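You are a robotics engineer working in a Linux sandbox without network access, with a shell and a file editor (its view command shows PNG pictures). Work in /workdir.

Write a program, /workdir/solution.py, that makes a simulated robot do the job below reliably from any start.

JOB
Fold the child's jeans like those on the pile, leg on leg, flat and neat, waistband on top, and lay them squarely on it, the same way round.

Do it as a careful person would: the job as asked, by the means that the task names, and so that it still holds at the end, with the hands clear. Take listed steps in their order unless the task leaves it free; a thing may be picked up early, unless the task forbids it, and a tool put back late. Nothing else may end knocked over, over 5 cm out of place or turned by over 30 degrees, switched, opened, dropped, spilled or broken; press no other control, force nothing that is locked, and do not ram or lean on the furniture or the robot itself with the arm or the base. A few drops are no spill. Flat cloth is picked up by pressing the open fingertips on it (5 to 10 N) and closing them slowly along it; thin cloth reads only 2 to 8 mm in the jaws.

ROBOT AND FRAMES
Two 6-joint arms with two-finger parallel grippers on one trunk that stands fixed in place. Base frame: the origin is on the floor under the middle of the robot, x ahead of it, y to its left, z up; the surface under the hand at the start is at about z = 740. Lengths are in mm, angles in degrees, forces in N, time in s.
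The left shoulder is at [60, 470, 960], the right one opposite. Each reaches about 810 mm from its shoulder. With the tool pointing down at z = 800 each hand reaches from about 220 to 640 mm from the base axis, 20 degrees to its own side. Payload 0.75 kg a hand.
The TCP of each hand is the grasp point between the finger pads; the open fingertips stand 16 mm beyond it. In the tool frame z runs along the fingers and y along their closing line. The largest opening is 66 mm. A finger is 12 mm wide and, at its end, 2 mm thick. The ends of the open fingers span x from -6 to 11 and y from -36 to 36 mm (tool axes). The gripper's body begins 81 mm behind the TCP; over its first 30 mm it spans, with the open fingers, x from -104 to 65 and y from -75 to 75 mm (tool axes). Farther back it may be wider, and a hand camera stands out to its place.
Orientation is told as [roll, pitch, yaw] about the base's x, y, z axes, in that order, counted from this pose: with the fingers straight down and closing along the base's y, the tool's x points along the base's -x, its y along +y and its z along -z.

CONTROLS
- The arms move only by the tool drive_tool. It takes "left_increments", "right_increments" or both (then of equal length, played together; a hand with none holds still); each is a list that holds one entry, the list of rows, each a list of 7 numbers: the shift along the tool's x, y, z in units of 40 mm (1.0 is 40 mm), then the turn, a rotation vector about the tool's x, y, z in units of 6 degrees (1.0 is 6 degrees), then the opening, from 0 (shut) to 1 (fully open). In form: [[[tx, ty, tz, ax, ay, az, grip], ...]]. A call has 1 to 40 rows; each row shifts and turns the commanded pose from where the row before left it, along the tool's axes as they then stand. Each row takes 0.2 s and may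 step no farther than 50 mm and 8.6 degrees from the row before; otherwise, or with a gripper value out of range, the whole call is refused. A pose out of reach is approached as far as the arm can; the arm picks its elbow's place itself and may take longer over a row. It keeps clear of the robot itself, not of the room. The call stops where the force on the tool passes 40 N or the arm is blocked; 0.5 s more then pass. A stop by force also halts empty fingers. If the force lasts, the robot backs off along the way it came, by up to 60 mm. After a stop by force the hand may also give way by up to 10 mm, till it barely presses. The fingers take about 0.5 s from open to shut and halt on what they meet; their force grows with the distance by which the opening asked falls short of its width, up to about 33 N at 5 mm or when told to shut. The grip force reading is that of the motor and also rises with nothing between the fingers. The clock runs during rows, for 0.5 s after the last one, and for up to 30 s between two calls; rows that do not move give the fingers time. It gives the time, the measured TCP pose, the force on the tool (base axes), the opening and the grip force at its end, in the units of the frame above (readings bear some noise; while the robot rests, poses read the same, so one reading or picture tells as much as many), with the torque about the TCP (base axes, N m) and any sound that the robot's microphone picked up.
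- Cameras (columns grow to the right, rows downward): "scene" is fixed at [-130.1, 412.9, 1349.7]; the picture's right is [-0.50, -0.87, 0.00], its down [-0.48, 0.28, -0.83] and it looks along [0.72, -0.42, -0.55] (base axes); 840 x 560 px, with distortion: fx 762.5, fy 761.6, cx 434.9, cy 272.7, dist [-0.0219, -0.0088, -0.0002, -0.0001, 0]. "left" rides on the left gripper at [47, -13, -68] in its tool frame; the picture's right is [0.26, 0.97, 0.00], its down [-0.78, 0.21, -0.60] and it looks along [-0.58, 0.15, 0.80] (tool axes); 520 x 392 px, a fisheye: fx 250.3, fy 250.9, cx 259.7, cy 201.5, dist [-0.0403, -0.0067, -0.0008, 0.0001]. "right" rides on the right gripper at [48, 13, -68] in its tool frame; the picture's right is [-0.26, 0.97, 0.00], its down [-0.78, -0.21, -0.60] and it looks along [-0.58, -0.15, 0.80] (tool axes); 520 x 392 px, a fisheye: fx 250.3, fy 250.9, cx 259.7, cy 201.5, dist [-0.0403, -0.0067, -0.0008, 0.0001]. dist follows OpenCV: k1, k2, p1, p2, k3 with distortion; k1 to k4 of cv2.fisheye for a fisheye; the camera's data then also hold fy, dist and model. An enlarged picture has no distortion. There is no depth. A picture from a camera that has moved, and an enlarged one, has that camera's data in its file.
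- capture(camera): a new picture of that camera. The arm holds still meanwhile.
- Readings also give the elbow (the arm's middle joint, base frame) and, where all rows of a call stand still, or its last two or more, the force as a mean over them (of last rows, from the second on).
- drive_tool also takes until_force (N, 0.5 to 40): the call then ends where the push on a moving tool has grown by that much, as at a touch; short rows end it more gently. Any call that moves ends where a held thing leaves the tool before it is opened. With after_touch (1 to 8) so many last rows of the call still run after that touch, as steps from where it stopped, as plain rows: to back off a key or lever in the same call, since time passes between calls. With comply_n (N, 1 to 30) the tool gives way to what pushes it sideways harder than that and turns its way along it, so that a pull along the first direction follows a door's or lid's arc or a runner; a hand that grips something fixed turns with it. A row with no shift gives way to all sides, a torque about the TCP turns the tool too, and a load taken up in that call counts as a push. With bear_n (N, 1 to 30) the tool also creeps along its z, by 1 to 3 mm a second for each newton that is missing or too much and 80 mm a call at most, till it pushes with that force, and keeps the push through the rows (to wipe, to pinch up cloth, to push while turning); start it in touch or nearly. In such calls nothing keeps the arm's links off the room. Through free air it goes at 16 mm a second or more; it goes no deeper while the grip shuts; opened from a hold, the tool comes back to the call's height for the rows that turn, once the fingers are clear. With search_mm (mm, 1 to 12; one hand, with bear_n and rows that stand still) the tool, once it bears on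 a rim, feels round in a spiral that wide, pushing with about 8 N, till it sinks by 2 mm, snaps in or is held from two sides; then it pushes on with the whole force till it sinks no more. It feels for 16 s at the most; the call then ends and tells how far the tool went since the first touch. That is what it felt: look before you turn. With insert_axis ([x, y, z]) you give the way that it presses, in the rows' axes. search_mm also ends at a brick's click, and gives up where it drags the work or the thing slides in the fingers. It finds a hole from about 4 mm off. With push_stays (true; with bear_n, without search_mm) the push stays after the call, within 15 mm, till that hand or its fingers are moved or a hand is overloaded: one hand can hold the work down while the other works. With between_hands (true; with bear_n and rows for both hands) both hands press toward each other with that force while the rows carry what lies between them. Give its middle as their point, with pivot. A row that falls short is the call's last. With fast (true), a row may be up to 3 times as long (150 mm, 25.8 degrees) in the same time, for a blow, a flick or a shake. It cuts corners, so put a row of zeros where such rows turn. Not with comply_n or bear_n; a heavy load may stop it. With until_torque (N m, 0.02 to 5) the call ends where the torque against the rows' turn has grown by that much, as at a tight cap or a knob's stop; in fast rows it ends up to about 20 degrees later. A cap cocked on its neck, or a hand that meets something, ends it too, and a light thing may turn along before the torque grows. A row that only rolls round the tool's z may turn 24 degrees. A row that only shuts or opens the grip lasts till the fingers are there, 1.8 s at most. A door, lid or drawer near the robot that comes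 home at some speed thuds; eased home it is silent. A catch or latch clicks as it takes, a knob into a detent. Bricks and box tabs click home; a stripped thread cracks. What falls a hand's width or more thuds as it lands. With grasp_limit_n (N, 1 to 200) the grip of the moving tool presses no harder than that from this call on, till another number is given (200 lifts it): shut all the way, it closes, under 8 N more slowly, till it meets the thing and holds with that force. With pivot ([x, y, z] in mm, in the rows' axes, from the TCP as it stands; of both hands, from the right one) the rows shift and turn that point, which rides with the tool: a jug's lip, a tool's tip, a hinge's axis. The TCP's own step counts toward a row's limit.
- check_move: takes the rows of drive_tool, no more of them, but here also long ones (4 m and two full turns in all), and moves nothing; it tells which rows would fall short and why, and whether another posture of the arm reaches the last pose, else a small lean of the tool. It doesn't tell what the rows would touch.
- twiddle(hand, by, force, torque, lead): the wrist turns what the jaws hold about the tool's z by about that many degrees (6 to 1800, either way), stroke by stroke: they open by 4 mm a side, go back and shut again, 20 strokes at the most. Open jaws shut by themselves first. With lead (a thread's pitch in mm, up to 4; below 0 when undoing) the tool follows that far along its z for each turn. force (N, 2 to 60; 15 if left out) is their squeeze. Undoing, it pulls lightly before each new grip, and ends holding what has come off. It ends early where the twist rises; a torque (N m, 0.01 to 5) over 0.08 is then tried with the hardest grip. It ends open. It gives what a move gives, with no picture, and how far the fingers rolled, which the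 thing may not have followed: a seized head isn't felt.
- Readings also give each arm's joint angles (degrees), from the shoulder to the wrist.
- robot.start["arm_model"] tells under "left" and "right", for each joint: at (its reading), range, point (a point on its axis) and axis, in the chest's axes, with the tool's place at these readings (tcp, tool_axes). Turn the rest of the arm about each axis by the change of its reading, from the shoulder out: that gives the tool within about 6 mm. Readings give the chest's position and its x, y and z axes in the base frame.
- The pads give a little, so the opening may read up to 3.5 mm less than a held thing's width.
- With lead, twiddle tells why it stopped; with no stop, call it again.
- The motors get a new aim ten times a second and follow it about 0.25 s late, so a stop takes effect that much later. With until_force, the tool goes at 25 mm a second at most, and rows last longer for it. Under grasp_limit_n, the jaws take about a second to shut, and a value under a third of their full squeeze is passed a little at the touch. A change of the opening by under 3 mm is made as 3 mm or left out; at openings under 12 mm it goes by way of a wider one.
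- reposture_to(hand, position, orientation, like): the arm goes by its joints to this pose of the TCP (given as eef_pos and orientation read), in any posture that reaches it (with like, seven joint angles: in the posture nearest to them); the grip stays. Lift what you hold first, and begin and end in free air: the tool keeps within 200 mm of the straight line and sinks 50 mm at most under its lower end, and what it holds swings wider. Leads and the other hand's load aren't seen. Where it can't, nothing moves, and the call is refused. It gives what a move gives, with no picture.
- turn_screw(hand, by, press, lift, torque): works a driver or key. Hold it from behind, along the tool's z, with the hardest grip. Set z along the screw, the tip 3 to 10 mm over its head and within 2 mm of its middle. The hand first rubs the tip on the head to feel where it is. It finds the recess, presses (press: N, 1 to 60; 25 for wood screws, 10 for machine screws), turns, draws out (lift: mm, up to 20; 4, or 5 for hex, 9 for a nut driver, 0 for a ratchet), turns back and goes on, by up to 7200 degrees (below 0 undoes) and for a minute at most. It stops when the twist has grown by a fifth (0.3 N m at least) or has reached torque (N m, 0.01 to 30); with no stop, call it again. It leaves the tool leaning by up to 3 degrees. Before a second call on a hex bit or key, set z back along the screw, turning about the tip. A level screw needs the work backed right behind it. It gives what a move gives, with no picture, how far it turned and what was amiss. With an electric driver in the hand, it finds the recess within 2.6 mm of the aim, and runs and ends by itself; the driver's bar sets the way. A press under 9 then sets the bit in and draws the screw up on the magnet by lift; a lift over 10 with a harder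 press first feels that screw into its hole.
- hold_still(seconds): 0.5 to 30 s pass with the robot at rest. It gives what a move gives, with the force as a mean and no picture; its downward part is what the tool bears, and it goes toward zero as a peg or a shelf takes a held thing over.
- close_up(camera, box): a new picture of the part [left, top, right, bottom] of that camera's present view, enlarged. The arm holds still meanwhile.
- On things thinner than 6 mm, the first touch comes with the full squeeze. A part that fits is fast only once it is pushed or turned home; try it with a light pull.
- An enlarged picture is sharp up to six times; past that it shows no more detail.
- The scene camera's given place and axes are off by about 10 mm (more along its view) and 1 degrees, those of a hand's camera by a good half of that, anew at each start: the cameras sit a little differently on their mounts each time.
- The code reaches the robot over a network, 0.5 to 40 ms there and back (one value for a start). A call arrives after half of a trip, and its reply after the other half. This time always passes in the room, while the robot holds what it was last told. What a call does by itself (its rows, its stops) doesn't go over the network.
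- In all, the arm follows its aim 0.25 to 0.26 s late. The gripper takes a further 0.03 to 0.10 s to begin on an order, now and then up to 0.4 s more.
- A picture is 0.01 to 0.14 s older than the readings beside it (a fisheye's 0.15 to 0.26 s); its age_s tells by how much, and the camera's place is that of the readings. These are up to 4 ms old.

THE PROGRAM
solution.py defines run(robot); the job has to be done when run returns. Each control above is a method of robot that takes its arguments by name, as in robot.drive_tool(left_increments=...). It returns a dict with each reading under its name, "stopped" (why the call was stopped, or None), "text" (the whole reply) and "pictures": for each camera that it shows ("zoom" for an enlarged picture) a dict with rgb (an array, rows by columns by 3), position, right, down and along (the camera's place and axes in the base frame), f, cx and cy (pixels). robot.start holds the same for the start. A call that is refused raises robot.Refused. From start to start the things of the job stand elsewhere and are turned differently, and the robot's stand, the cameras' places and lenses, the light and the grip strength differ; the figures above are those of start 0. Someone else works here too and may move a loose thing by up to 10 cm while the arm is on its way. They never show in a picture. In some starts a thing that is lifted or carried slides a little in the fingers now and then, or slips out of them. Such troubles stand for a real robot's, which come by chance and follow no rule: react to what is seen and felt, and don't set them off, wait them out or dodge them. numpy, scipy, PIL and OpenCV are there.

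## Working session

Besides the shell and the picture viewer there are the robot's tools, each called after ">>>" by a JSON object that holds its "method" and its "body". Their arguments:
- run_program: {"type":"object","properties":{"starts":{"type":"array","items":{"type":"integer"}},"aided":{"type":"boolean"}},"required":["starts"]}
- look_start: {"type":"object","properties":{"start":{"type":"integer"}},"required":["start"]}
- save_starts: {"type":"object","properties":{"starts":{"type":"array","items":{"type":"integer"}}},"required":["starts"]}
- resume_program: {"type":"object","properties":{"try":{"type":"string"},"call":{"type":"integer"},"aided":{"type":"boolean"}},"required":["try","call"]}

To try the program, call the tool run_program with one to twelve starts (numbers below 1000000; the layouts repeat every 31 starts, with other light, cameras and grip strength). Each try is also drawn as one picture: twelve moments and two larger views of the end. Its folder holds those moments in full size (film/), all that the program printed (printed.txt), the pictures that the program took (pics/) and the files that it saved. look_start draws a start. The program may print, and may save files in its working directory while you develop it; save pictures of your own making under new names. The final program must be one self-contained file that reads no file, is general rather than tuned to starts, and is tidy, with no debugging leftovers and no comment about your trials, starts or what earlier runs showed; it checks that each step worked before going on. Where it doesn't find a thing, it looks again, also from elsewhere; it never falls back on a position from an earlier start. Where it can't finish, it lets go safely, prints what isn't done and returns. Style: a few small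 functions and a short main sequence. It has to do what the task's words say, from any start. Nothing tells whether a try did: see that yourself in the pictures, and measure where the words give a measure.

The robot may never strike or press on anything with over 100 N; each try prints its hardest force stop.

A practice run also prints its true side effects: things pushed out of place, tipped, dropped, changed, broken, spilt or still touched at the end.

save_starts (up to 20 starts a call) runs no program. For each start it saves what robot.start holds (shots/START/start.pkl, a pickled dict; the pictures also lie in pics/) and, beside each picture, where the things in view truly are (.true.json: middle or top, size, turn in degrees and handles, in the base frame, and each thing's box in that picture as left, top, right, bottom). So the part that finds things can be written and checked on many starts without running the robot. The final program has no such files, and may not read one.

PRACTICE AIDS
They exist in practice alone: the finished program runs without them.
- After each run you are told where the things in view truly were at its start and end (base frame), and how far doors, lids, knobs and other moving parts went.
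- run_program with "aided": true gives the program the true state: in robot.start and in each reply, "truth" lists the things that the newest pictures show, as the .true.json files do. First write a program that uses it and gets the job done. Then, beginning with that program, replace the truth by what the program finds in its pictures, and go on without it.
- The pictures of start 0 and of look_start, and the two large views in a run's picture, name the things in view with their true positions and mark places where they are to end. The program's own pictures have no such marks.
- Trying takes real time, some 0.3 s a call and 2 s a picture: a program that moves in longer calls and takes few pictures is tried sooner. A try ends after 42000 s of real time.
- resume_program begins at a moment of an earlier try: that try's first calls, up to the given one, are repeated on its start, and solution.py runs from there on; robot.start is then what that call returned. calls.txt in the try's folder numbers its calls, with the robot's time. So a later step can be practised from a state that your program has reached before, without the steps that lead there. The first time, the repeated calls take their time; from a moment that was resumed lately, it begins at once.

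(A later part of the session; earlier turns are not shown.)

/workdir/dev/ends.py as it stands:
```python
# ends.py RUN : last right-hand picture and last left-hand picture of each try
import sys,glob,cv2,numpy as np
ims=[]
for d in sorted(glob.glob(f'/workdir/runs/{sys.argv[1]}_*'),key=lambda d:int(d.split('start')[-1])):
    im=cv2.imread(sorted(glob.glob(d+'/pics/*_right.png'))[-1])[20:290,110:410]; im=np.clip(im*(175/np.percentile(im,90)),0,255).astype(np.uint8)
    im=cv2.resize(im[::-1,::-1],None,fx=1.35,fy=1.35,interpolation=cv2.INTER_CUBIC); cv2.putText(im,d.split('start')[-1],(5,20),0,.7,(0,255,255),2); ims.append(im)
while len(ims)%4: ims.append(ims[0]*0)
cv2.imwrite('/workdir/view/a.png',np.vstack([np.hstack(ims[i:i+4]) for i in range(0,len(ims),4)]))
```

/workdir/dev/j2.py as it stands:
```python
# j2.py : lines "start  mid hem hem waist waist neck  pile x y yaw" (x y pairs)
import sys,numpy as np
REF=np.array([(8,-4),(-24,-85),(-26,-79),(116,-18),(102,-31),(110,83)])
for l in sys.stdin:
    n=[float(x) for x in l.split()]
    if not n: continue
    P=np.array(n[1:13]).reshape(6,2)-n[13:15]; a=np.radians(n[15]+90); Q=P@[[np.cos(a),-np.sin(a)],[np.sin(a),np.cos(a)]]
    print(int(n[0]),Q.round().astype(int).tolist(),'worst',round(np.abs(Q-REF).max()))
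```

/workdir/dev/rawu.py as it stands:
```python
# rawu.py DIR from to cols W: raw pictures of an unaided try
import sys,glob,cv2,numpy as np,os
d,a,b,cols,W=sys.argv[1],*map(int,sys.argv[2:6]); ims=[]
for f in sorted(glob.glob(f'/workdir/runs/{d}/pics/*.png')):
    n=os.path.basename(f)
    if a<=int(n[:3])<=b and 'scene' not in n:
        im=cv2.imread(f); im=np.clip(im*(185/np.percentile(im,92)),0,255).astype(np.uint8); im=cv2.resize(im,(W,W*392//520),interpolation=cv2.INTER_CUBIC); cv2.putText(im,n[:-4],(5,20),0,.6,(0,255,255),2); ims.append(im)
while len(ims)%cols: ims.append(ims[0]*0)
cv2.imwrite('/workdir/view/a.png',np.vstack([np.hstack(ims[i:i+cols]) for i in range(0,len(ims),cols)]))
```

>>> {"method": "run_program", "body": {"starts": [2084,2085,2086,2087,2088,2089,2090,2091,2092,2093,2094,2095]}}

```text
start 2084: the program ran to its end; ended at 154 s after 123 calls; force stops 0; side effects: none; picture: runs/050_start2084/film.png
truly, at the start (base frame, mm): small jeans middle [413.0, 95.0, 744.0], its own corners (two of the hem, then the upper outer ends) [[283.0, -252.0, 749.0], [653.0, -188.0, 749.0], [484.0, 436.0, 748.0], [236.0, 393.0, 751.0]], the middle of its top edge [358.0, 415.0, 742.0], 100% lying open; folded jeans middle [403.0, -388.0, 779.0], turned -63.0 degrees; pitcher middle [753.0, 510.0, 825.0], turned -99.0 degrees
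truly, at the end (base frame, mm): small jeans middle [415.0, -388.0, 806.0], its own corners (two of the hem, then the upper outer ends) [[415.0, -473.0, 821.0], [405.0, -465.0, 806.0], [512.0, -349.0, 820.0], [510.0, -380.0, 829.0]], the middle of its top edge [465.0, -274.0, 821.0], 24% lying open; folded jeans middle [403.0, -388.0, 779.0], turned -63.0 degrees; folded jeans middle [399.0, -397.0, 753.0], turned -65.0 degrees
Done

start 2085: the program ran to its end; ended at 155 s after 121 calls; force stops 0; side effects: none; picture: runs/050_start2085/film.png
truly, at the start (base frame, mm): small jeans middle [400.0, 178.0, 744.0], its own corners (two of the hem, then the upper outer ends) [[253.0, -162.0, 749.0], [626.0, -116.0, 749.0], [487.0, 516.0, 748.0], [238.0, 484.0, 751.0]], the middle of its top edge [361.0, 501.0, 742.0], 100% lying open; folded jeans middle [351.0, -308.0, 779.0], turned -78.0 degrees; folded jeans middle [343.0, -316.0, 753.0], turned -81.0 degrees; pitcher middle [703.0, 560.0, 825.0], turned -99.0 degrees
truly, at the end (base frame, mm): small jeans middle [361.0, -315.0, 806.0], its own corners (two of the hem, then the upper outer ends) [[342.0, -395.0, 822.0], [335.0, -397.0, 803.0], [467.0, -309.0, 824.0], [455.0, -320.0, 840.0]], the middle of its top edge [440.0, -207.0, 814.0], 24% lying open; folded jeans middle [351.0, -308.0, 779.0], turned -78.0 degrees; folded jeans middle [343.0, -316.0, 753.0], turned -81.0 degrees
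Done

start 2086: the program ran to its end; ended at 156 s after 123 calls; force stops 0; side effects: none; picture: runs/050_start2086/film.png
truly, at the start (base frame, mm): small jeans middle [418.0, 76.0, 745.0], its own corners (two of the hem, then the upper outer ends) [[245.0, -251.0, 749.0], [618.0, -236.0, 749.0], [532.0, 404.0, 748.0], [282.0, 394.0, 751.0]], the middle of its top edge [405.0, 400.0, 742.0], 100% lying open; folded jeans middle [400.0, -358.0, 779.0], turned -110.0 degrees; folded jeans middle [394.0, -365.0, 753.0], turned -112.0 degrees
truly, at the end (base frame, mm): small jeans middle [404.0, -365.0, 806.0], its own corners (two of the hem, then the upper outer ends) [[353.0, -424.0, 825.0], [353.0, -415.0, 807.0], [497.0, -407.0, 820.0], [481.0, -424.0, 832.0]], the middle of its top edge [526.0, -317.0, 820.0], 25% lying open; folded jeans middle [400.0, -358.0, 779.0], turned -110.0 degrees; folded jeans middle [394.0, -365.0, 753.0], turned -112.0 degrees
Done

start 2087: the program ran to its end; ended at 153 s after 117 calls; force stops 0; side effects: none; picture: runs/050_start2087/film.png
truly, at the start (base frame, mm): small jeans middle [461.0, 131.0, 744.0], its own corners (two of the hem, then the upper outer ends) [[303.0, -204.0, 749.0], [677.0, -171.0, 749.0], [559.0, 466.0, 748.0], [309.0, 443.0, 751.0]], the middle of its top edge [432.0, 455.0, 742.0], 100% lying open
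truly, at the end (base frame, mm): small jeans middle [508.0, -326.0, 806.0], its own corners (two of the hem, then the upper outer ends) [[464.0, -395.0, 817.0], [454.0, -393.0, 803.0], [615.0, -363.0, 826.0], [600.0, -360.0, 838.0]], the middle of its top edge [623.0, -247.0, 808.0], 24% lying open; folded jeans middle [502.0, -327.0, 779.0], turned -96.0 degrees; folded jeans middle [498.0, -333.0, 753.0], turned -99.0 degrees; soap bar middle [812.0, -460.0, 754.0], turned -88.0 degrees
Done

start 2088: the program ran to its end; ended at 154 s after 119 calls; force stops 0; side effects: none; picture: runs/050_start2088/film.png
truly, at the start (base frame, mm): small jeans middle [516.0, 76.0, 744.0], its own corners (two of the hem, then the upper outer ends) [[307.0, -230.0, 749.0], [681.0, -255.0, 749.0], [665.0, 391.0, 748.0], [414.0, 408.0, 751.0]], the middle of its top edge [538.0, 400.0, 742.0], 100% lying open
truly, at the end (base frame, mm): small jeans middle [478.0, -390.0, 806.0], its own corners (two of the hem, then the upper outer ends) [[433.0, -467.0, 821.0], [419.0, -464.0, 807.0], [587.0, -413.0, 823.0], [576.0, -412.0, 842.0]], the middle of its top edge [584.0, -298.0, 808.0], 23% lying open; folded jeans middle [465.0, -392.0, 779.0], turned -92.0 degrees; folded jeans middle [462.0, -397.0, 753.0], turned -94.0 degrees
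Done

start 2089: the program ran to its end; ended at 168 s after 132 calls; force stops 0; side effects: none; picture: runs/050_start2089/film.png
truly, at the start (base frame, mm): small jeans middle [408.0, 134.0, 744.0], its own corners (two of the hem, then the upper outer ends) [[180.0, -158.0, 749.0], [553.0, -207.0, 749.0], [576.0, 440.0, 748.0], [326.0, 471.0, 751.0]], the middle of its top edge [449.0, 457.0, 742.0], 100% lying open
truly, at the end (base frame, mm): small jeans middle [485.0, -401.0, 806.0], its own corners (two of the hem, then the upper outer ends) [[473.0, -484.0, 816.0], [461.0, -482.0, 803.0], [588.0, -387.0, 824.0], [578.0, -392.0, 838.0]], the middle of its top edge [545.0, -282.0, 810.0], 23% lying open; folded jeans middle [478.0, -403.0, 779.0], turned -68.0 degrees; folded jeans middle [473.0, -412.0, 753.0], turned -71.0 degrees; soap bar middle [762.0, -510.0, 754.0], turned -88.0 degrees
Done

start 2090: the program ran to its end; ended at 152 s after 120 calls; force stops 0; side effects: none; picture: runs/050_start2090/film.png
truly, at the start (base frame, mm): small jeans middle [499.0, 120.0, 744.0], its own corners (two of the hem, then the upper outer ends) [[322.0, -205.0, 749.0], [697.0, -193.0, 749.0], [616.0, 448.0, 748.0], [365.0, 440.0, 751.0]], the middle of its top edge [489.0, 445.0, 742.0], 100% lying open
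truly, at the end (base frame, mm): small jeans middle [596.0, -377.0, 806.0], its own corners (two of the hem, then the upper outer ends) [[572.0, -453.0, 822.0], [565.0, -458.0, 806.0], [708.0, -380.0, 822.0], [697.0, -393.0, 840.0]], the middle of its top edge [691.0, -283.0, 820.0], 24% lying open; folded jeans middle [577.0, -377.0, 779.0], turned -84.0 degrees; folded jeans middle [569.0, -381.0, 753.0], turned -86.0 degrees; soap bar middle [862.0, -510.0, 754.0], turned -88.0 degrees
Done

start 2091: the program ran to its end; ended at 157 s after 120 calls; force stops 0; side effects: none; picture: runs/050_start2091/film.png
truly, at the start (base frame, mm): small jeans middle [505.0, 129.0, 744.0], its own corners (two of the hem, then the upper outer ends) [[341.0, -203.0, 749.0], [715.0, -176.0, 749.0], [609.0, 462.0, 748.0], [358.0, 443.0, 751.0]], the middle of its top edge [482.0, 453.0, 742.0], 100% lying open
truly, at the end (base frame, mm): small jeans middle [502.0, -410.0, 806.0], its own corners (two of the hem, then the upper outer ends) [[433.0, -458.0, 820.0], [426.0, -460.0, 807.0], [592.0, -478.0, 826.0], [579.0, -475.0, 838.0]], the middle of its top edge [636.0, -380.0, 815.0], 24% lying open; folded jeans middle [496.0, -405.0, 779.0], turned -118.0 degrees; folded jeans middle [489.0, -410.0, 753.0], turned -120.0 degrees
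Done

start 2092: the program ran to its end; ended at 153 s after 118 calls; force stops 0; side effects: none; picture: runs/050_start2092/film.png
truly, at the start (base frame, mm): small jeans middle [555.0, 94.0, 744.0], its own corners (two of the hem, then the upper outer ends) [[332.0, -202.0, 749.0], [705.0, -245.0, 749.0], [718.0, 402.0, 748.0], [468.0, 430.0, 751.0]], the middle of its top edge [591.0, 417.0, 742.0], 100% lying open
truly, at the end (base frame, mm): small jeans middle [570.0, -362.0, 806.0], its own corners (two of the hem, then the upper outer ends) [[522.0, -426.0, 814.0], [529.0, -425.0, 800.0], [677.0, -397.0, 825.0], [659.0, -406.0, 836.0]], the middle of its top edge [686.0, -292.0, 815.0], 23% lying open; folded jeans middle [557.0, -367.0, 779.0], turned -100.0 degrees; folded jeans middle [552.0, -376.0, 753.0], turned -102.0 degrees
Done

start 2093: the program ran to its end; ended at 150 s after 119 calls; force stops 0; side effects: none; picture: runs/050_start2093/film.png
truly, at the start (base frame, mm): small jeans middle [410.0, 99.0, 744.0], its own corners (two of the hem, then the upper outer ends) [[281.0, -248.0, 749.0], [651.0, -183.0, 749.0], [480.0, 441.0, 748.0], [232.0, 396.0, 751.0]], the middle of its top edge [354.0, 419.0, 742.0], 100% lying open
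truly, at the end (base frame, mm): small jeans middle [488.0, -337.0, 806.0], its own corners (two of the hem, then the upper outer ends) [[439.0, -401.0, 818.0], [438.0, -403.0, 804.0], [596.0, -354.0, 823.0], [580.0, -366.0, 836.0]], the middle of its top edge [587.0, -249.0, 817.0], 23% lying open; folded jeans middle [478.0, -338.0, 779.0], turned -90.0 degrees; folded jeans middle [476.0, -341.0, 753.0], turned -94.0 degrees; soap bar middle [762.0, -510.0, 754.0], turned -88.0 degrees
Done

start 2094: the program ran to its end; ended at 163 s after 131 calls; force stops 0; side effects: none; picture: runs/050_start2094/film.png
truly, at the start (base frame, mm): small jeans middle [452.0, 111.0, 744.0], its own corners (two of the hem, then the upper outer ends) [[264.0, -208.0, 749.0], [639.0, -209.0, 749.0], [580.0, 435.0, 748.0], [329.0, 435.0, 751.0]], the middle of its top edge [453.0, 436.0, 742.0], 100% lying open
truly, at the end (base frame, mm): small jeans middle [540.0, -405.0, 806.0], its own corners (two of the hem, then the upper outer ends) [[486.0, -463.0, 823.0], [486.0, -466.0, 808.0], [643.0, -441.0, 825.0], [626.0, -451.0, 837.0]], the middle of its top edge [659.0, -340.0, 817.0], 23% lying open; folded jeans middle [538.0, -404.0, 779.0], turned -105.0 degrees; folded jeans middle [533.0, -411.0, 753.0], turned -107.0 degrees; soap bar middle [812.0, -510.0, 754.0], turned -88.0 degrees
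Done

start 2095: the program ran to its end; ended at 154 s after 121 calls; force stops 0; side effects: none; picture: runs/050_start2095/film.png
truly, at the start (base frame, mm): small jeans middle [414.0, 101.0, 744.0], its own corners (two of the hem, then the upper outer ends) [[188.0, -193.0, 749.0], [560.0, -239.0, 749.0], [580.0, 407.0, 748.0], [331.0, 438.0, 751.0]], the middle of its top edge [454.0, 424.0, 742.0], 100% lying open; folded jeans middle [500.0, -401.0, 779.0], turned -62.0 degrees
truly, at the end (base frame, mm): small jeans middle [510.0, -405.0, 806.0], its own corners (two of the hem, then the upper outer ends) [[513.0, -492.0, 822.0], [501.0, -487.0, 806.0], [609.0, -366.0, 821.0], [602.0, -385.0, 835.0]], the middle of its top edge [555.0, -277.0, 816.0], 24% lying open; folded jeans middle [500.0, -401.0, 779.0], turned -62.0 degrees; folded jeans middle [496.0, -410.0, 753.0], turned -64.0 degrees; soap bar middle [762.0, -510.0, 754.0], turned -88.0 degrees
Done
```

```bash
cd /workdir/dev && cmp ../solution.py solution_050.py && echo same
python3 j2.py <<'E'
2084 415 -388 415 -473 405 -465 512 -349 510 -380 465 -274 403 -388 -63
2085 361 -315 342 -395 335 -397 467 -309 455 -320 440 -207 351 -308 -78
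2086 404 -365 353 -424 353 -415 497 -407 481 -424 526 -317 400 -358 -110
2087 508 -326 464 -395 454 -393 615 -363 600 -360 623 -247 502 -327 -96
2088 478 -390 433 -467 419 -464 587 -413 576 -412 584 -298 465 -392 -92
2089 485 -401 473 -484 461 -482 588 -387 578 -392 545 -282 478 -403 -68
2090 596 -377 572 -453 565 -458 708 -380 697 -393 691 -283 577 -377 -84
2091 502 -410 433 -458 426 -460 592 -478 579 -475 636 -380 496 -405 -118
2092 570 -362 522 -426 529 -425 677 -397 659 -406 686 -292 557 -367 -100
2093 488 -337 439 -401 438 -403 596 -354 580 -366 587 -249 478 -338 -90
2094 540 -405 486 -463 486 -466 643 -441 626 -451 659 -340 538 -404 -105
2095 510 -405 513 -492 501 -487 609 -366 602 -385 555 -277 500 -401 -62
E
python3 ends.py 050
```

```text
same
2084 [[11, -5], [-28, -81], [-33, -70], [115, -15], [99, -41], [107, 73]] worst 10
2085 [[8, -9], [-27, -83], [-34, -84], [113, -25], [99, -33], [108, 80]] worst 8
2086 [[6, -5], [-22, -78], [-25, -70], [108, -13], [99, -34], [104, 82]] worst 9
2087 [[6, 2], [-31, -72], [-41, -71], [116, -24], [101, -23], [112, 92]] worst 15
2088 [[13, 2], [-29, -76], [-43, -74], [123, -17], [112, -16], [116, 98]] worst 17
2089 [[7, -1], [-35, -73], [-45, -67], [108, -26], [97, -27], [107, 87]] worst 19
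2090 [[19, -2], [-13, -75], [-20, -79], [130, -17], [118, -28], [123, 82]] worst 16
2091 [[8, -2], [-31, -76], [-36, -81], [119, -19], [106, -23], [112, 88]] worst 10
2092 [[12, 7], [-24, -64], [-18, -62], [123, -9], [107, -21], [114, 96]] worst 21
2093 [[10, 1], [-39, -63], [-40, -65], [118, -16], [102, -28], [109, 89]] worst 22
2094 [[2, 0], [-35, -70], [-34, -73], [111, -9], [97, -23], [100, 93]] worst 15
2095 [[7, -8], [-31, -86], [-39, -76], [113, -20], [98, -34], [107, 84]] worst 13
```

View /workdir/view/a.png

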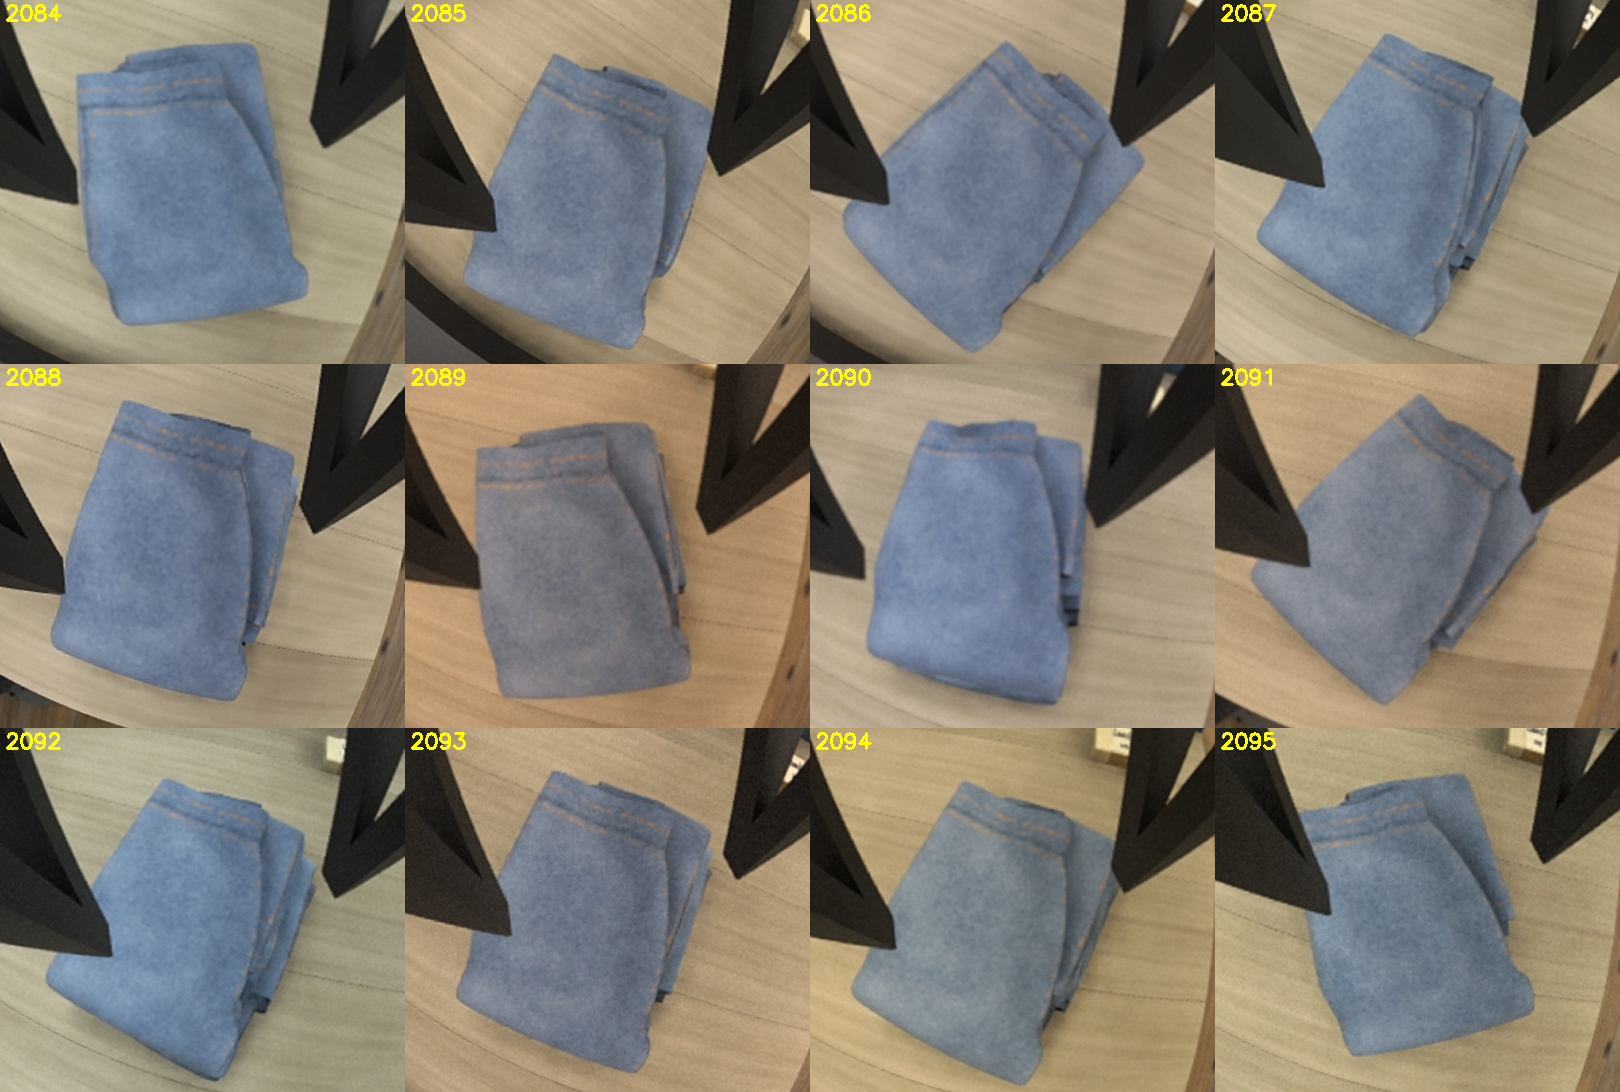

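>>> {"method": "run_program", "body": {"starts": [2108,2109,2110,2111,2112,2113,2114,2131,2132,2134,2135,2136]}}

```text
start 2108: the program ran to its end; ended at 153 s after 121 calls; force stops 0; side effects: none; picture: runs/051_start2108/film.png
truly, at the start (base frame, mm): small jeans middle [449.0, 107.0, 744.0], its own corners (two of the hem, then the upper outer ends) [[270.0, -217.0, 749.0], [645.0, -207.0, 749.0], [568.0, 435.0, 748.0], [317.0, 428.0, 751.0]], the middle of its top edge [441.0, 432.0, 742.0], 100% lying open; folded jeans middle [424.0, -385.0, 779.0], turned -90.0 degrees
truly, at the end (base frame, mm): small jeans middle [435.0, -384.0, 806.0], its own corners (two of the hem, then the upper outer ends) [[400.0, -454.0, 822.0], [401.0, -458.0, 807.0], [538.0, -403.0, 822.0], [521.0, -418.0, 835.0]], the middle of its top edge [534.0, -302.0, 817.0], 24% lying open; folded jeans middle [424.0, -385.0, 779.0], turned -90.0 degrees; folded jeans middle [421.0, -388.0, 753.0], turned -93.0 degrees; soap bar middle [762.0, -510.0, 754.0], turned -88.0 degrees
Done

start 2109: the program ran to its end; ended at 153 s after 120 calls; force stops 0; side effects: none; picture: runs/051_start2109/film.png
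truly, at the start (base frame, mm): small jeans middle [474.0, 106.0, 744.0], its own corners (two of the hem, then the upper outer ends) [[275.0, -206.0, 749.0], [650.0, -220.0, 749.0], [613.0, 426.0, 748.0], [362.0, 434.0, 751.0]], the middle of its top edge [486.0, 431.0, 742.0], 100% lying open
truly, at the end (base frame, mm): small jeans middle [628.0, -377.0, 805.0], its own corners (two of the hem, then the upper outer ends) [[574.0, -434.0, 817.0], [566.0, -423.0, 805.0], [715.0, -444.0, 828.0], [706.0, -437.0, 839.0]], the middle of its top edge [761.0, -339.0, 806.0], 24% lying open; folded jeans middle [611.0, -384.0, 779.0], turned -115.0 degrees; folded jeans middle [605.0, -389.0, 753.0], turned -118.0 degrees; soap bar middle [862.0, -510.0, 754.0], turned -88.0 degrees
Done

start 2110: the program ran to its end; ended at 175 s after 141 calls; force stops 0; side effects: none; picture: runs/051_start2110/film.png
truly, at the start (base frame, mm): small jeans middle [417.0, 137.0, 744.0], its own corners (two of the hem, then the upper outer ends) [[223.0, -179.0, 749.0], [598.0, -186.0, 749.0], [551.0, 459.0, 748.0], [299.0, 463.0, 751.0]], the middle of its top edge [423.0, 462.0, 742.0], 100% lying open; folded jeans middle [510.0, -291.0, 779.0], turned -89.0 degrees; folded jeans middle [506.0, -293.0, 753.0], turned -92.0 degrees
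truly, at the end (base frame, mm): small jeans middle [519.0, -292.0, 806.0], its own corners (two of the hem, then the upper outer ends) [[488.0, -374.0, 827.0], [477.0, -367.0, 807.0], [632.0, -291.0, 825.0], [621.0, -311.0, 840.0]], the middle of its top edge [619.0, -204.0, 822.0], 25% lying open; folded jeans middle [510.0, -291.0, 779.0], turned -89.0 degrees; folded jeans middle [506.0, -293.0, 753.0], turned -92.0 degrees; soap bar middle [762.0, -460.0, 754.0], turned -88.0 degrees
Done

start 2111: the program ran to its end; ended at 153 s after 122 calls; force stops 0; side effects: none; picture: runs/051_start2111/film.png
truly, at the start (base frame, mm): small jeans middle [441.0, 149.0, 744.0], its own corners (two of the hem, then the upper outer ends) [[307.0, -196.0, 749.0], [677.0, -137.0, 749.0], [516.0, 490.0, 748.0], [268.0, 449.0, 751.0]], the middle of its top edge [390.0, 470.0, 742.0], 100% lying open; folded jeans middle [396.0, -327.0, 779.0], turned -87.0 degrees; folded jeans middle [389.0, -330.0, 753.0], turned -89.0 degrees; pitcher middle [753.0, 560.0, 825.0], turned -99.0 degrees
truly, at the end (base frame, mm): small jeans middle [407.0, -332.0, 806.0], its own corners (two of the hem, then the upper outer ends) [[371.0, -405.0, 822.0], [369.0, -406.0, 809.0], [511.0, -337.0, 822.0], [497.0, -359.0, 833.0]], the middle of its top edge [497.0, -242.0, 819.0], 23% lying open; folded jeans middle [396.0, -327.0, 779.0], turned -87.0 degrees; folded jeans middle [389.0, -330.0, 753.0], turned -89.0 degrees
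Done

start 2112: the program ran to its end; ended at 171 s after 133 calls; force stops 0; side effects: none; picture: runs/051_start2112/film.png
truly, at the start (base frame, mm): small jeans middle [447.0, 169.0, 744.0], its own corners (two of the hem, then the upper outer ends) [[230.0, -132.0, 749.0], [604.0, -166.0, 749.0], [603.0, 480.0, 748.0], [353.0, 503.0, 751.0]], the middle of its top edge [477.0, 493.0, 742.0], 100% lying open; folded jeans middle [432.0, -312.0, 779.0], turned -63.0 degrees; folded jeans middle [427.0, -321.0, 753.0], turned -66.0 degrees; pitcher middle [753.0, 560.0, 825.0], turned -99.0 degrees
truly, at the end (base frame, mm): small jeans middle [441.0, -308.0, 806.0], its own corners (two of the hem, then the upper outer ends) [[439.0, -390.0, 819.0], [438.0, -395.0, 806.0], [542.0, -276.0, 823.0], [530.0, -293.0, 836.0]], the middle of its top edge [486.0, -186.0, 816.0], 24% lying open; folded jeans middle [432.0, -312.0, 779.0], turned -63.0 degrees; folded jeans middle [427.0, -321.0, 753.0], turned -66.0 degrees; soap bar middle [762.0, -460.0, 754.0], turned -88.0 degrees
Done

start 2113: the program ran to its end; ended at 153 s after 120 calls; force stops 0; side effects: none; picture: runs/051_start2113/film.png
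truly, at the start (base frame, mm): small jeans middle [412.0, 120.0, 744.0], its own corners (two of the hem, then the upper outer ends) [[216.0, -194.0, 749.0], [591.0, -204.0, 749.0], [548.0, 441.0, 748.0], [297.0, 447.0, 751.0]], the middle of its top edge [420.0, 445.0, 742.0], 100% lying open; pitcher middle [753.0, 510.0, 825.0], turned -99.0 degrees; folded jeans middle [465.0, -382.0, 779.0], turned -114.0 degrees; folded jeans middle [458.0, -388.0, 753.0], turned -116.0 degrees
truly, at the end (base frame, mm): small jeans middle [472.0, -390.0, 806.0], its own corners (two of the hem, then the upper outer ends) [[410.0, -444.0, 817.0], [401.0, -438.0, 804.0], [562.0, -452.0, 826.0], [552.0, -447.0, 839.0]], the middle of its top edge [603.0, -346.0, 807.0], 24% lying open; folded jeans middle [465.0, -382.0, 779.0], turned -114.0 degrees; folded jeans middle [458.0, -388.0, 753.0], turned -116.0 degrees; soap bar middle [762.0, -510.0, 754.0], turned -88.0 degrees
Done

start 2114: the program ran to its end; ended at 154 s after 120 calls; force stops 0; side effects: none; picture: runs/051_start2114/film.png
truly, at the start (base frame, mm): small jeans middle [382.0, 108.0, 744.0], its own corners (two of the hem, then the upper outer ends) [[207.0, -218.0, 749.0], [582.0, -204.0, 749.0], [497.0, 437.0, 748.0], [246.0, 427.0, 751.0]], the middle of its top edge [370.0, 433.0, 742.0], 100% lying open; pitcher middle [703.0, 510.0, 825.0], turned -99.0 degrees; folded jeans middle [412.0, -351.0, 779.0], turned -79.0 degrees; folded jeans middle [404.0, -358.0, 753.0], turned -82.0 degrees
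truly, at the end (base frame, mm): small jeans middle [414.0, -353.0, 806.0], its own corners (two of the hem, then the upper outer ends) [[425.0, -326.0, 811.0], [401.0, -439.0, 800.0], [517.0, -348.0, 828.0], [504.0, -372.0, 839.0]], the middle of its top edge [494.0, -256.0, 820.0], 25% lying open; folded jeans middle [412.0, -351.0, 779.0], turned -79.0 degrees; folded jeans middle [404.0, -358.0, 753.0], turned -82.0 degrees; soap bar middle [712.0, -510.0, 754.0], turned -88.0 degrees
Done

start 2131: the program ran to its end; ended at 157 s after 120 calls; force stops 0; side effects: none; picture: runs/051_start2131/film.png
truly, at the start (base frame, mm): small jeans middle [377.0, 112.0, 744.0], its own corners (two of the hem, then the upper outer ends) [[205.0, -216.0, 749.0], [580.0, -198.0, 749.0], [489.0, 442.0, 748.0], [238.0, 430.0, 751.0]], the middle of its top edge [362.0, 437.0, 742.0], 100% lying open; folded jeans middle [347.0, -407.0, 779.0], turned -79.0 degrees; folded jeans middle [339.0, -414.0, 753.0], turned -82.0 degrees; pitcher middle [703.0, 510.0, 825.0], turned -99.0 degrees
truly, at the end (base frame, mm): small jeans middle [354.0, -407.0, 806.0], its own corners (two of the hem, then the upper outer ends) [[333.0, -480.0, 821.0], [329.0, -483.0, 807.0], [461.0, -404.0, 825.0], [448.0, -420.0, 837.0]], the middle of its top edge [437.0, -306.0, 818.0], 24% lying open; folded jeans middle [347.0, -407.0, 779.0], turned -79.0 degrees; folded jeans middle [339.0, -414.0, 753.0], turned -82.0 degrees; soap bar middle [712.0, -510.0, 754.0], turned -88.0 degrees
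Done

start 2132: the program ran to its end; ended at 165 s after 133 calls; force stops 0; side effects: none; picture: runs/051_start2132/film.png
truly, at the start (base frame, mm): small jeans middle [449.0, 132.0, 744.0], its own corners (two of the hem, then the upper outer ends) [[218.0, -158.0, 749.0], [590.0, -210.0, 749.0], [620.0, 436.0, 748.0], [371.0, 470.0, 751.0]], the middle of its top edge [494.0, 454.0, 742.0], 100% lying open; folded jeans middle [513.0, -346.0, 779.0], turned -88.0 degrees; folded jeans middle [507.0, -348.0, 753.0], turned -91.0 degrees
truly, at the end (base frame, mm): small jeans middle [518.0, -344.0, 806.0], its own corners (two of the hem, then the upper outer ends) [[474.0, -417.0, 821.0], [465.0, -415.0, 805.0], [627.0, -350.0, 826.0], [612.0, -368.0, 839.0]], the middle of its top edge [616.0, -253.0, 819.0], 24% lying open; folded jeans middle [513.0, -346.0, 779.0], turned -88.0 degrees; folded jeans middle [507.0, -348.0, 753.0], turned -91.0 degrees; soap bar middle [812.0, -510.0, 754.0], turned -88.0 degrees
Done

start 2134: the program ran to its end; ended at 153 s after 117 calls; force stops 0; side effects: none; picture: runs/051_start2134/film.png
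truly, at the start (base frame, mm): small jeans middle [371.0, 66.0, 745.0], its own corners (two of the hem, then the upper outer ends) [[186.0, -254.0, 749.0], [556.0, -254.0, 750.0], [498.0, 390.0, 748.0], [247.0, 389.0, 751.0]], the middle of its top edge [370.0, 391.0, 742.0], 100% lying open; folded jeans middle [378.0, -348.0, 780.0], turned -74.0 degrees; folded jeans middle [371.0, -357.0, 753.0], turned -77.0 degrees; pitcher middle [703.0, 510.0, 825.0], turned -99.0 degrees
truly, at the end (base frame, mm): small jeans middle [389.0, -348.0, 807.0], its own corners (two of the hem, then the upper outer ends) [[370.0, -411.0, 815.0], [372.0, -423.0, 807.0], [498.0, -330.0, 825.0], [488.0, -348.0, 838.0]], the middle of its top edge [465.0, -236.0, 818.0], 24% lying open; folded jeans middle [374.0, -345.0, 779.0], turned -73.0 degrees; folded jeans middle [371.0, -357.0, 753.0], turned -77.0 degrees
Done

start 2135: the program ran to its end; ended at 159 s after 120 calls; force stops 0; side effects: none; picture: runs/051_start2135/film.png
truly, at the start (base frame, mm): small jeans middle [404.0, 141.0, 744.0], its own corners (two of the hem, then the upper outer ends) [[184.0, -157.0, 749.0], [558.0, -196.0, 749.0], [564.0, 451.0, 748.0], [314.0, 476.0, 751.0]], the middle of its top edge [437.0, 464.0, 742.0], 100% lying open; pitcher middle [753.0, 510.0, 825.0], turned -99.0 degrees; folded jeans middle [372.0, -398.0, 779.0], turned -80.0 degrees; folded jeans middle [364.0, -405.0, 753.0], turned -83.0 degrees
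truly, at the end (base frame, mm): small jeans middle [382.0, -403.0, 806.0], its own corners (two of the hem, then the upper outer ends) [[360.0, -490.0, 821.0], [346.0, -480.0, 804.0], [489.0, -387.0, 822.0], [478.0, -406.0, 833.0]], the middle of its top edge [461.0, -296.0, 818.0], 24% lying open; folded jeans middle [372.0, -398.0, 779.0], turned -80.0 degrees; folded jeans middle [364.0, -405.0, 753.0], turned -83.0 degrees
Done

start 2136: the program ran to its end; ended at 156 s after 119 calls; force stops 0; side effects: none; picture: runs/051_start2136/film.png
truly, at the start (base frame, mm): small jeans middle [376.0, 95.0, 744.0], its own corners (two of the hem, then the upper outer ends) [[193.0, -227.0, 749.0], [568.0, -222.0, 749.0], [499.0, 421.0, 748.0], [248.0, 417.0, 751.0]], the middle of its top edge [371.0, 420.0, 742.0], 100% lying open; folded jeans middle [441.0, -350.0, 779.0], turned -83.0 degrees; folded jeans middle [432.0, -355.0, 753.0], turned -85.0 degrees
truly, at the end (base frame, mm): small jeans middle [449.0, -352.0, 806.0], its own corners (two of the hem, then the upper outer ends) [[430.0, -433.0, 822.0], [423.0, -429.0, 805.0], [556.0, -347.0, 824.0], [544.0, -371.0, 833.0]], the middle of its top edge [537.0, -254.0, 819.0], 25% lying open; folded jeans middle [441.0, -350.0, 779.0], turned -83.0 degrees; folded jeans middle [432.0, -355.0, 753.0], turned -85.0 degrees; soap bar middle [762.0, -510.0, 754.0], turned -88.0 degrees
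Done
```

```bash
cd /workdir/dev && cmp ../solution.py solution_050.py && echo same
python3 j2.py <<'E'
2108 435 -384 400 -454 401 -458 538 -403 521 -418 534 -302 424 -385 -90
2109 628 -377 574 -434 566 -423 715 -444 706 -437 761 -339 611 -384 -115
2110 519 -292 488 -374 477 -367 632 -291 621 -311 619 -204 510 -291 -89
2111 407 -332 371 -405 369 -406 511 -337 497 -359 497 -242 396 -327 -87
2112 441 -308 439 -390 438 -395 542 -276 530 -293 486 -186 432 -312 -63
2113 472 -390 410 -444 401 -438 562 -452 552 -447 603 -346 465 -382 -114
2114 414 -353 425 -326 401 -439 517 -348 504 -372 494 -256 412 -351 -79
2131 354 -407 333 -480 329 -483 461 -404 448 -420 437 -306 347 -407 -79
2132 518 -344 474 -417 465 -415 627 -350 612 -368 616 -253 513 -346 -88
2134 389 -348 370 -411 372 -423 498 -330 488 -348 465 -236 374 -345 -73
2135 382 -403 360 -490 346 -480 489 -387 478 -406 461 -296 372 -398 -80
2136 449 -352 430 -433 423 -429 556 -347 544 -371 537 -254 441 -350 -83
E
python3 ends.py 051; cp ../view/a.png ../view/b.png; python3 rawu.py 051_start2114 44 200 5 380
```

```text
same
2108 [[11, 1], [-24, -69], [-23, -73], [114, -18], [97, -33], [110, 83]] worst 16
2109 [[12, 14], [-12, -61], [-24, -54], [120, -10], [108, -8], [117, 104]] worst 25
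2110 [[9, -1], [-23, -83], [-34, -75], [122, -2], [111, -22], [111, 85]] worst 16
2111 [[11, -6], [-29, -77], [-31, -77], [114, -16], [99, -37], [105, 80]] worst 8
2112 [[10, -1], [-29, -73], [-32, -77], [114, -18], [96, -28], [105, 88]] worst 12
2113 [[10, -4], [-25, -79], [-36, -77], [117, -24], [106, -24], [111, 89]] worst 10
2114 [[2, -2], [18, 22], [-28, -84], [104, -17], [86, -38], [99, 78]] worst 107
2131 [[7, -1], [-28, -69], [-32, -71], [112, -19], [97, -32], [108, 82]] worst 16
2132 [[5, 2], [-41, -70], [-50, -67], [114, -8], [98, -25], [106, 89]] worst 24
2134 [[13, -7], [-23, -62], [-25, -74], [123, -22], [108, -36], [119, 78]] worst 23
2135 [[9, -7], [-28, -89], [-40, -76], [117, -9], [103, -26], [105, 85]] worst 14
2136 [[8, -3], [-21, -81], [-27, -76], [115, -11], [100, -33], [107, 84]] worst 7
```

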